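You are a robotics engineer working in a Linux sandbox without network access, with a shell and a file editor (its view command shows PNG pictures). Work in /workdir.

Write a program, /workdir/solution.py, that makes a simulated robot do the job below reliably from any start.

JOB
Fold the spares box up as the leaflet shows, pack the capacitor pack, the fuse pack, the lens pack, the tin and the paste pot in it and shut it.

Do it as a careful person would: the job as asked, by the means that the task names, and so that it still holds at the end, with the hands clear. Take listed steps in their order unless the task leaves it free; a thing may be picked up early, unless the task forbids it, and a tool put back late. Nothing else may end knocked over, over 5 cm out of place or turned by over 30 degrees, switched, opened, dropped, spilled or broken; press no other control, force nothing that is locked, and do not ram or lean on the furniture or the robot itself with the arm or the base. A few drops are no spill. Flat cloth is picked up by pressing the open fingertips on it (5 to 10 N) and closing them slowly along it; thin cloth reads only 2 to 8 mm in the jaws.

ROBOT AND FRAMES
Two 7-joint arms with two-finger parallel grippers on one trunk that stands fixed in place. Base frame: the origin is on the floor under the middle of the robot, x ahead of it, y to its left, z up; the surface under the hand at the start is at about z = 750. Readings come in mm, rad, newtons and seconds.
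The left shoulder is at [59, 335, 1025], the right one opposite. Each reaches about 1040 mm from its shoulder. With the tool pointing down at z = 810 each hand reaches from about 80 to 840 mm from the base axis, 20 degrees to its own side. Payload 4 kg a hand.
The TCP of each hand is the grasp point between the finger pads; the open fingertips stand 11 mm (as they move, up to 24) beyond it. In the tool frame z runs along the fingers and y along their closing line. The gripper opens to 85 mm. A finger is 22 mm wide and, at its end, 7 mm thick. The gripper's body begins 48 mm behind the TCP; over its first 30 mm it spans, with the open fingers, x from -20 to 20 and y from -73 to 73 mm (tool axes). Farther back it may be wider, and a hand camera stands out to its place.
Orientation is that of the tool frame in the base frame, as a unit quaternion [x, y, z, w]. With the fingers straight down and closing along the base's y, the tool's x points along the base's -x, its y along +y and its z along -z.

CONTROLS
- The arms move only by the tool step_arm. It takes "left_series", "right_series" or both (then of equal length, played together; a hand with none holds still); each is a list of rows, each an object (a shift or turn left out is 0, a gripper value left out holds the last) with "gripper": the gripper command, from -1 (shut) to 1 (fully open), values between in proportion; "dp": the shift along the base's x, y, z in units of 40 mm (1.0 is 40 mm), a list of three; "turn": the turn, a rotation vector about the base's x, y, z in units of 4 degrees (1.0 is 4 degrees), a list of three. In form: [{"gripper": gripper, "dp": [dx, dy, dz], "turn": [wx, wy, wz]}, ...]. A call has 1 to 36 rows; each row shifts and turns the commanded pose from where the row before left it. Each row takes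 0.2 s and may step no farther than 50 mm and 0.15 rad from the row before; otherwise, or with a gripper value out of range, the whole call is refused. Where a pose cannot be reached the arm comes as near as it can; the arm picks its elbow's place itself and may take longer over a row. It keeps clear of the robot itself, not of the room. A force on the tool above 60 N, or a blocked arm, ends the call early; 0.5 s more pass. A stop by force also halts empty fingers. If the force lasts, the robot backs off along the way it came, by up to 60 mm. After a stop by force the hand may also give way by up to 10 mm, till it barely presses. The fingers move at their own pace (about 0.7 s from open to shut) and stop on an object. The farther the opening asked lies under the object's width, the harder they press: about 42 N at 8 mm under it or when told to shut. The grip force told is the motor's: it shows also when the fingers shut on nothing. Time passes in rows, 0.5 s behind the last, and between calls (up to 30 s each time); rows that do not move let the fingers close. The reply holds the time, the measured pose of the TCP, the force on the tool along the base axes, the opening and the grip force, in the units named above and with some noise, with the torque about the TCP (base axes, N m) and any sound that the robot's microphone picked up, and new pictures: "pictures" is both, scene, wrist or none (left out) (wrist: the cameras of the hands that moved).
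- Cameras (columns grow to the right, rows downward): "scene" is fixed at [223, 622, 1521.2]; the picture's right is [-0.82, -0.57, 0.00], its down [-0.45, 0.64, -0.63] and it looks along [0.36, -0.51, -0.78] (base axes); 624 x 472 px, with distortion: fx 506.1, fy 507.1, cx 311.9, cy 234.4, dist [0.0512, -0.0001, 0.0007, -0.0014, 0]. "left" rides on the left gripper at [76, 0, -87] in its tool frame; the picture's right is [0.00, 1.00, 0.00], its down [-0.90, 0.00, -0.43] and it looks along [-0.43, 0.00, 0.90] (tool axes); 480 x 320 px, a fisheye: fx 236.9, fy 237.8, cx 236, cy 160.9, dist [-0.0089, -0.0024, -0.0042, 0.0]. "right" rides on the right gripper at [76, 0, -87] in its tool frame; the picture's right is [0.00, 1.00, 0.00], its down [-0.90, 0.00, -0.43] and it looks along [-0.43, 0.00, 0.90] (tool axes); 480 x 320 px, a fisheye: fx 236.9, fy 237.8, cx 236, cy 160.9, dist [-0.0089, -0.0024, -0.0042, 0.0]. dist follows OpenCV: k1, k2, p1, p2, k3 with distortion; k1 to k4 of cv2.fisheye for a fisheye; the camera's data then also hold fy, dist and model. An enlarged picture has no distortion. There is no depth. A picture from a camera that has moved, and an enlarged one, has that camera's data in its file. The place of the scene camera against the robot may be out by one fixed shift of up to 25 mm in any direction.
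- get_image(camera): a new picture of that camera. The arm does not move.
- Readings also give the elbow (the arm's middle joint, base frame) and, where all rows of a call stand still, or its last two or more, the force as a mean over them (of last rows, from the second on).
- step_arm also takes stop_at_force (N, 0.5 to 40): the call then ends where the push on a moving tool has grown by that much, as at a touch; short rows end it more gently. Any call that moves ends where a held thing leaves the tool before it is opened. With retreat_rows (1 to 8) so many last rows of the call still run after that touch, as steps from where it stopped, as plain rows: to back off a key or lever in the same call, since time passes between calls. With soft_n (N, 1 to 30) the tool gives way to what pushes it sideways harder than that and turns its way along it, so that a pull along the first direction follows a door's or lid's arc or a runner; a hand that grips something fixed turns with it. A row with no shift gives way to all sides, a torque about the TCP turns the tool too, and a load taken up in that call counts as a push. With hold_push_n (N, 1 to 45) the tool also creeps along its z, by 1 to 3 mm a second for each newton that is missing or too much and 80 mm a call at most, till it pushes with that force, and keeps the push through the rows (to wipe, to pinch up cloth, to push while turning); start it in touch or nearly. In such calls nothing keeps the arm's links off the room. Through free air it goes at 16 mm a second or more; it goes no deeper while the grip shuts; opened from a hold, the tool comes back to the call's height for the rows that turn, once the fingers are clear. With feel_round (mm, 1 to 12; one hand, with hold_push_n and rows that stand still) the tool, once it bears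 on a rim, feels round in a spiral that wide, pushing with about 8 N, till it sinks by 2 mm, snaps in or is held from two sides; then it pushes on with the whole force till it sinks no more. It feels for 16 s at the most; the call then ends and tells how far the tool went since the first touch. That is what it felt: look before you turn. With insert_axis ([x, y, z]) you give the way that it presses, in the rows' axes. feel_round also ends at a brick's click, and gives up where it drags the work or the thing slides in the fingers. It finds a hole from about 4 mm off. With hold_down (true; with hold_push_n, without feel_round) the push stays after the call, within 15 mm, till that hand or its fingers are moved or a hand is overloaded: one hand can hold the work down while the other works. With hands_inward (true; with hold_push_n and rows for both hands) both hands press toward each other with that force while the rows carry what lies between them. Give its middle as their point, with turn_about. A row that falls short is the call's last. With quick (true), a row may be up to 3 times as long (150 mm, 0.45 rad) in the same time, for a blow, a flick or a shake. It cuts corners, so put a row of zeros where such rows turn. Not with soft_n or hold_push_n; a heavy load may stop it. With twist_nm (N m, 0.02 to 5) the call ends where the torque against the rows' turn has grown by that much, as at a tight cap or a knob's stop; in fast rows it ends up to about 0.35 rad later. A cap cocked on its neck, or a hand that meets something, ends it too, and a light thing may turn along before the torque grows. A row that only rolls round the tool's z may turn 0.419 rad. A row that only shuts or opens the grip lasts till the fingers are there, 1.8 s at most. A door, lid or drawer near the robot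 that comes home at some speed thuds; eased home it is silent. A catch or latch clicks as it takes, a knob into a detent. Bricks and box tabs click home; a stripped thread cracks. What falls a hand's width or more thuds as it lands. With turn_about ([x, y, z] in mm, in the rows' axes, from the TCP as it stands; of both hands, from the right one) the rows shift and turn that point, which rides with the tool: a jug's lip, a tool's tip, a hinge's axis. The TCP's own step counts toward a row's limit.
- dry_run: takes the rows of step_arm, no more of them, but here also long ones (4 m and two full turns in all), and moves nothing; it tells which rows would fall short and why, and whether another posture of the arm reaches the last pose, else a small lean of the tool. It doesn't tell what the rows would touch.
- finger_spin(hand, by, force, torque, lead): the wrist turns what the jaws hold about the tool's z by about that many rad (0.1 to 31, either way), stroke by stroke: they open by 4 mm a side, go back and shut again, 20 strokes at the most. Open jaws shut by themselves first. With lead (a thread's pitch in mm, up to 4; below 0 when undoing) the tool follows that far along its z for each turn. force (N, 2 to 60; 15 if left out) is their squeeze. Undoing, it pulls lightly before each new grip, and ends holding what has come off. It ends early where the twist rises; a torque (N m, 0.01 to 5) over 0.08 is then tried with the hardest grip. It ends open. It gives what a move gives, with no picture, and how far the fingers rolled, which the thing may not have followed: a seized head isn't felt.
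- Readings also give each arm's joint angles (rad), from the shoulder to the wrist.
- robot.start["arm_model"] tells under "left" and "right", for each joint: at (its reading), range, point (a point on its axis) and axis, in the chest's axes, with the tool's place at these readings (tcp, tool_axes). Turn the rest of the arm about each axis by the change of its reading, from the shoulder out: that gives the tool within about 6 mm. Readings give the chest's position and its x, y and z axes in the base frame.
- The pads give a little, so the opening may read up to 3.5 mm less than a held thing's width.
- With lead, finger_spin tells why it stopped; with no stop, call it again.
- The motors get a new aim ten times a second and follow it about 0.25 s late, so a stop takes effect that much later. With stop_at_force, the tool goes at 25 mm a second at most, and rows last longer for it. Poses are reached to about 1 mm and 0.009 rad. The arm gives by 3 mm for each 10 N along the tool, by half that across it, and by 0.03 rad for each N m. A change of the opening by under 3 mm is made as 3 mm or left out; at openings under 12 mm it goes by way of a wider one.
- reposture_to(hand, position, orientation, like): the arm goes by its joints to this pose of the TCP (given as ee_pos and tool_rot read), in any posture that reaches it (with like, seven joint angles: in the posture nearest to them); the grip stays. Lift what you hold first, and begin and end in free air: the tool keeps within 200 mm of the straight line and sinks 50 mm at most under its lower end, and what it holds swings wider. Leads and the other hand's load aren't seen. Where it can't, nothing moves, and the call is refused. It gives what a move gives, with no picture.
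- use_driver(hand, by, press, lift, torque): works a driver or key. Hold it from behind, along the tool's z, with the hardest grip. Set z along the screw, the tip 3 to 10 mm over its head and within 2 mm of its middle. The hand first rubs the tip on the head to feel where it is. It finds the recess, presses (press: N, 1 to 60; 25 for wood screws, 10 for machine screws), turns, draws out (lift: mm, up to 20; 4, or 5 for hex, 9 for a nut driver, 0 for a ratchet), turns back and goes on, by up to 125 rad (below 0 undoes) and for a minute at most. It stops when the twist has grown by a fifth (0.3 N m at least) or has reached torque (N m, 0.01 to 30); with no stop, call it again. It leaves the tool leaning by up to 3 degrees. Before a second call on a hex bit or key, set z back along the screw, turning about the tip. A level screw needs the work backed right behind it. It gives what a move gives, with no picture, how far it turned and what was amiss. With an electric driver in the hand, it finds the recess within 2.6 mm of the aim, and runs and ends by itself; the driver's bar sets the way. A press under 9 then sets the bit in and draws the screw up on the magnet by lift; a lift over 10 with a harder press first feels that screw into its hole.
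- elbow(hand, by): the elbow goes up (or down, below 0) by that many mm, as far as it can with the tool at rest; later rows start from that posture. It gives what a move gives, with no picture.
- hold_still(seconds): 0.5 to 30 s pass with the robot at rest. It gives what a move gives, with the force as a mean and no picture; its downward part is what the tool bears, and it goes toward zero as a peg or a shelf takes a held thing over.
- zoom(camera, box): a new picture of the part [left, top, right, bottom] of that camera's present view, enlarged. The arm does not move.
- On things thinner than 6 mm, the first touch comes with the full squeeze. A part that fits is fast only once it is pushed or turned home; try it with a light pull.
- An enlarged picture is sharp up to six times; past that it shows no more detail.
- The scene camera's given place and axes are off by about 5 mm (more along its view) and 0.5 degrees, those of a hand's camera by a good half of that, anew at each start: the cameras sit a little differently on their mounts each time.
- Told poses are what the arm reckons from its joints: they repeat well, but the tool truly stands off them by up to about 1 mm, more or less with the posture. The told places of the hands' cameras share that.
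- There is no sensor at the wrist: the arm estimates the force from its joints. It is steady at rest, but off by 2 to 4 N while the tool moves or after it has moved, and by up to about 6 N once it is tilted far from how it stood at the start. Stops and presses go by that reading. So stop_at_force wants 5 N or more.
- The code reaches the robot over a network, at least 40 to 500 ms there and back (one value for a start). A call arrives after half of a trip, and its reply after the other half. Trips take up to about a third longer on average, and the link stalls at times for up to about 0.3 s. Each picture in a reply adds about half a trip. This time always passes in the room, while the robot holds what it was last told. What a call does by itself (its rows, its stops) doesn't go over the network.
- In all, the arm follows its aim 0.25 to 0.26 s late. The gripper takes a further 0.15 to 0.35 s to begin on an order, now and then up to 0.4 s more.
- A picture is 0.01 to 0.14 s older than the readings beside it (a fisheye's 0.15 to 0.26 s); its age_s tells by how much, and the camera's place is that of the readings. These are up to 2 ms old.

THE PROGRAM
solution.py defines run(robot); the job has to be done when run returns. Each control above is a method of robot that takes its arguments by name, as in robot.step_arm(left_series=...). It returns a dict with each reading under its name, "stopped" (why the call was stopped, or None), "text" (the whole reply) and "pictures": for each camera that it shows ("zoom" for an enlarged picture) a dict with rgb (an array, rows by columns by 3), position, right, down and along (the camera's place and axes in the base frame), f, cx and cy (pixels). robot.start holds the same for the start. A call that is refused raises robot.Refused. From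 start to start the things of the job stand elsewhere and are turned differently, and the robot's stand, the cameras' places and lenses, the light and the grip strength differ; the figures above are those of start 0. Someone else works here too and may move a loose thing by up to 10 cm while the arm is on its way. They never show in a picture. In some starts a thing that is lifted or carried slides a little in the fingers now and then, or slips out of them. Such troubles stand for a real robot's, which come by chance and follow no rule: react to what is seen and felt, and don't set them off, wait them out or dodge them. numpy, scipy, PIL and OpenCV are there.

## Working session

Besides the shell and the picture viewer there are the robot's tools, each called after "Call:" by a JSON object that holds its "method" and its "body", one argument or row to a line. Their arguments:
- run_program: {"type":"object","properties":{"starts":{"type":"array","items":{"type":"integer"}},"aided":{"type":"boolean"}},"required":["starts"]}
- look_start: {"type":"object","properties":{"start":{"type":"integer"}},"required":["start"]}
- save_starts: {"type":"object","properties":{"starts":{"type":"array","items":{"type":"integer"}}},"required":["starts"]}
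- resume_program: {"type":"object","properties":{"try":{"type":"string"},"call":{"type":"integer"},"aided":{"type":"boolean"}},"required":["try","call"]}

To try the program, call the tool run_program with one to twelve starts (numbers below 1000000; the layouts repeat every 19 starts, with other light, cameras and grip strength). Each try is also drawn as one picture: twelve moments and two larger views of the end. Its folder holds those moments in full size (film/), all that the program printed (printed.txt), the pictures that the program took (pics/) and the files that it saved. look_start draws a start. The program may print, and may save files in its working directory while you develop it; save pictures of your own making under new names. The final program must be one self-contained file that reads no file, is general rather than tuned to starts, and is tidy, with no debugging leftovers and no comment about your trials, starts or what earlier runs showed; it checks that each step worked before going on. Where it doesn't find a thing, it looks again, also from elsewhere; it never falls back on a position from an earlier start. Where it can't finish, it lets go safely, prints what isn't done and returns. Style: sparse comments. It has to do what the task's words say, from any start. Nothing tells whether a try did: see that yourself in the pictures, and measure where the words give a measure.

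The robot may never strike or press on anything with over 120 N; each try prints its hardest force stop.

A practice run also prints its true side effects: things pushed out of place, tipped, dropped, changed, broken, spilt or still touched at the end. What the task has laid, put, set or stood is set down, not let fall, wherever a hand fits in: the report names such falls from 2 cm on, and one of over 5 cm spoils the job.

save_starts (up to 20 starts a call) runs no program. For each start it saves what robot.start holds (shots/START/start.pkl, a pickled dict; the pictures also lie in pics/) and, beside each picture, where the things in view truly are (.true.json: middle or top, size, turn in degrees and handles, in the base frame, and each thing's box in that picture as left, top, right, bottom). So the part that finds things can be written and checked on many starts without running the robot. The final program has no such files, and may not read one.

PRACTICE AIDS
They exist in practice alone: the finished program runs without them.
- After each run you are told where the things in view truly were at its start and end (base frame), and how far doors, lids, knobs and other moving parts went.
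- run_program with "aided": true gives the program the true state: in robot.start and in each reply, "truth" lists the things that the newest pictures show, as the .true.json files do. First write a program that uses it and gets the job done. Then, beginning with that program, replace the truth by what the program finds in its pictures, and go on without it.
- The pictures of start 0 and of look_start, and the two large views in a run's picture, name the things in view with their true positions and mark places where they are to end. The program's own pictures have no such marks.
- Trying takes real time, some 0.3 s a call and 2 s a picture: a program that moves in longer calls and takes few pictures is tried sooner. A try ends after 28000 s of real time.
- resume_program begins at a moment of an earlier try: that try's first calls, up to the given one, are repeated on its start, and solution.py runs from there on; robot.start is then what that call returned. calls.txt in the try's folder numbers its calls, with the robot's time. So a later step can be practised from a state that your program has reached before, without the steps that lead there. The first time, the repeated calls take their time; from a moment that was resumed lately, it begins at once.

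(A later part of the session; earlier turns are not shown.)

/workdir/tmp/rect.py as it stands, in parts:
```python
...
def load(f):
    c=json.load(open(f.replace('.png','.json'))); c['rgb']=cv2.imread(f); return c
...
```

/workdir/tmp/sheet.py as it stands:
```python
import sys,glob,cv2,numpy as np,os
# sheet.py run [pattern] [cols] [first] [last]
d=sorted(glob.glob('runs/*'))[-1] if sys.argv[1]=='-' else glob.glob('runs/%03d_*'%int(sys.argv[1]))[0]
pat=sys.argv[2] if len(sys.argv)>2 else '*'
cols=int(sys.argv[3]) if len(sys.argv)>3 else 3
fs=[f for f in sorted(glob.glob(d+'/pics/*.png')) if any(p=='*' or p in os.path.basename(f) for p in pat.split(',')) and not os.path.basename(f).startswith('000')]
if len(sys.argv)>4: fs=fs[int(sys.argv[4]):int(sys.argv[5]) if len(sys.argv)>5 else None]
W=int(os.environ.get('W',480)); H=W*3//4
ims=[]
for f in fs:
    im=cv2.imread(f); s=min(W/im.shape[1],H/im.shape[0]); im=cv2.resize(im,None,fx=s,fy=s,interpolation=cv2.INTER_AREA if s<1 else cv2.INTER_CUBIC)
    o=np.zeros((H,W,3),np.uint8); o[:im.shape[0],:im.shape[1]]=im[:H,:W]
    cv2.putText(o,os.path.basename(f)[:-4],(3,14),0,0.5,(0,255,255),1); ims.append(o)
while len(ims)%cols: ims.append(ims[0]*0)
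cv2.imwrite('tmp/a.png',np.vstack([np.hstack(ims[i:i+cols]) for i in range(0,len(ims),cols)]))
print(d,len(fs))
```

View /workdir/start0/pics/000_scene.png

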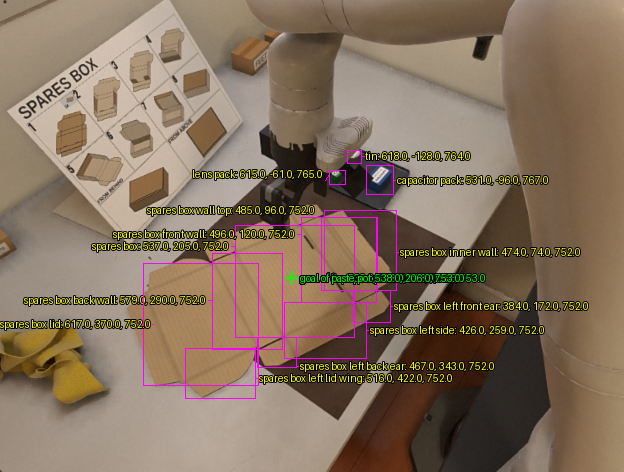

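```bash
cd /workdir; ls runs/039_start9 runs/039_start9/film; python3 tmp/sheet.py 39 '*' 4 ; python3 - <<'E'
import json,glob
for s in range(19):
    T={}
    for f in glob.glob(f'shots/{s}/pics/*.true.json'):
        for t in json.load(open(f))['things']: T[t['name']]=t
    b=T['spares box']; tr=T.get('black parts tray')
    print(s,b['centre'][:2],b['yaw'],'tray',tr and (tr['centre'][:2],tr['yaw']),[ (n.split()[0],T[n]['centre'][:2],T[n]['yaw']) for n in ('capacitor pack','fuse pack','lens pack','tin','paste pot') if n in T])
print(set(T))
E
```

```text
runs/039_start9:
calls.txt
film
film.png
log.txt
pics
printed.txt
solution.py

runs/039_start9/film:
00_329s.png
01_329s.png
02_346s.png
03_346s.png
04_365s.png
05_365s.png
06_386s.png
07_386s.png
08_407s.png
09_407s.png
10_407s.png
11_407s.png
runs/039_start9 13
0 [537.0, 205.0] -26.0 tray None [('capacitor', [531.0, -96.0], 90.0), ('fuse', [702.0, -119.0], 97.0), ('lens', [615.0, -61.0], 88.0), ('tin', [618.0, -128.0], 99.0), ('paste', [699.0, -50.0], 99.0)]
1 [515.0, 3.0] 12.0 tray None [('capacitor', [471.0, -404.0], 168.0), ('fuse', [528.0, -241.0], 175.0), ('lens', [454.0, -315.0], 166.0), ('tin', [520.0, -326.0], 177.0), ('paste', [460.0, -230.0], 177.0)]
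2 [338.0, 40.0] -99.0 tray ([419.0, -263.0], -59.0) [('capacitor', [492.0, -219.0], -62.0), ('fuse', [330.0, -279.0], -55.0), ('lens', [435.0, -289.0], -64.0), ('tin', [401.0, -232.0], -53.0), ('paste', [365.0, -339.0], -53.0)]
3 [343.0, 129.0] -94.0 tray None [('capacitor', [403.0, -184.0], 104.0), ('fuse', [575.0, -163.0], 111.0), ('lens', [475.0, -129.0], 102.0), ('tin', [495.0, -193.0], 113.0), ('paste', [554.0, -97.0], 113.0)]
4 [565.0, 217.0] -49.0 tray None [('capacitor', [625.0, -63.0], -16.0), ('fuse', [555.0, -221.0], -9.0), ('lens', [635.0, -153.0], -18.0), ('tin', [570.0, -137.0], -7.0), ('paste', [622.0, -237.0], -7.0)]
5 [378.0, 228.0] -83.0 tray ([526.0, -141.0], 57.0) [('capacitor', [455.0, -95.0], 54.0), ('fuse', [581.0, -213.0], 61.0), ('lens', [543.0, -115.0], 52.0), ('tin', [506.0, -171.0], 63.0), ('paste', [618.0, -155.0], 63.0)]
6 [476.0, 196.0] -31.0 tray ([508.0, -136.0], -102.0) [('capacitor', [591.0, -153.0], -105.0), ('fuse', [431.0, -89.0], -98.0), ('lens', [502.0, -166.0], -107.0), ('tin', [515.0, -101.0], -96.0), ('paste', [417.0, -156.0], -96.0)]
7 [541.0, 219.0] -67.0 tray ([618.0, -170.0], 125.0) [('capacitor', [548.0, -220.0], 122.0), ('fuse', [705.0, -146.0], 129.0), ('lens', [600.0, -145.0], 120.0), ('tin', [639.0, -200.0], 131.0), ('paste', [665.0, -90.0], 131.0)]
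8 [543.0, 195.0] -102.0 tray ([546.0, -94.0], 96.0) [('capacitor', [461.0, -104.0], 93.0), ('fuse', [634.0, -116.0], 100.0), ('lens', [542.0, -63.0], 91.0), ('tin', [550.0, -130.0], 102.0), ('paste', [626.0, -47.0], 102.0)]
9 [425.0, 140.0] -33.0 tray ([371.0, -227.0], -62.0) [('capacitor', [446.0, -188.0], -65.0), ('fuse', [281.0, -240.0], -58.0), ('lens', [386.0, -255.0], -67.0), ('tin', [354.0, -196.0], -56.0), ('paste', [314.0, -301.0], -56.0)]
10 [509.0, 153.0] -91.0 tray None [('capacitor', [701.0, -226.0], -133.0), ('fuse', [591.0, -93.0], -126.0), ('lens', [616.0, -195.0], -135.0), ('tin', [659.0, -144.0], -124.0), ('paste', [546.0, -145.0], -124.0)]
11 [546.0, 248.0] 14.0 tray ([468.0, -150.0], -173.0) [('capacitor', [478.0, -234.0], -176.0), ('fuse', [489.0, -62.0], -169.0), ('lens', [438.0, -153.0], -178.0), ('tin', [504.0, -146.0], -167.0), ('paste', [421.0, -70.0], -167.0)]
12 [528.0, 169.0] 108.0 tray ([542.0, -180.0], 175.0) [('capacitor', [535.0, -265.0], 172.0), ('fuse', [580.0, -98.0], 179.0), ('lens', [511.0, -177.0], 170.0), ('tin', [578.0, -183.0], -179.0), ('paste', [512.0, -92.0], -179.0)]
13 [453.0, 224.0] -14.0 tray None [('capacitor', [484.0, -84.0], 8.0), ('fuse', [487.0, -257.0], 15.0), ('lens', [531.0, -162.0], 6.0), ('tin', [465.0, -175.0], 17.0), ('paste', [555.0, -244.0], 17.0)]
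14 [571.0, 53.0] -42.0 tray ([560.0, -284.0], -156.0) [('capacitor', [595.0, -361.0], -159.0), ('fuse', [553.0, -194.0], -152.0), ('lens', [532.0, -297.0], -161.0), ('tin', [593.0, -269.0], -150.0), ('paste', [491.0, -222.0], -150.0)]
15 [499.0, 174.0] -70.0 tray ([538.0, -118.0], -56.0) [('capacitor', [608.0, -70.0], -59.0), ('fuse', [450.0, -140.0], -52.0), ('lens', [555.0, -143.0], -61.0), ('tin', [518.0, -88.0], -50.0), ('paste', [489.0, -197.0], -50.0)]
16 [497.0, 25.0] -90.0 tray ([632.0, -238.0], 80.0) [('capacitor', [548.0, -224.0], 77.0), ('fuse', [711.0, -282.0], 84.0), ('lens', [637.0, -207.0], 75.0), ('tin', [626.0, -273.0], 86.0), ('paste', [722.0, -214.0], 86.0)]
17 [582.0, 21.0] -68.0 tray None [('capacitor', [538.0, -246.0], 87.0), ('fuse', [708.0, -276.0], 94.0), ('lens', [623.0, -215.0], 85.0), ('tin', [623.0, -282.0], 96.0), ('paste', [708.0, -207.0], 96.0)]
18 [534.0, 122.0] 28.0 tray None [('capacitor', [502.0, -171.0], 12.0), ('fuse', [516.0, -343.0], 19.0), ('lens', [554.0, -245.0], 10.0), ('tin', [489.0, -262.0], 21.0), ('paste', [583.0, -325.0], 21.0)]
{'spares box left side', 'lens pack', 'fuse pack', 'paste pot', 'spares box left lid wing', 'spares box inner wall', 'spares box inside', 'spares box front wall', 'capacitor pack', 'spares box back wall', 'spares box wall top', 'spares box lid', 'spares box', 'spares box left front ear', 'spares box left back ear', 'tin'}
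```

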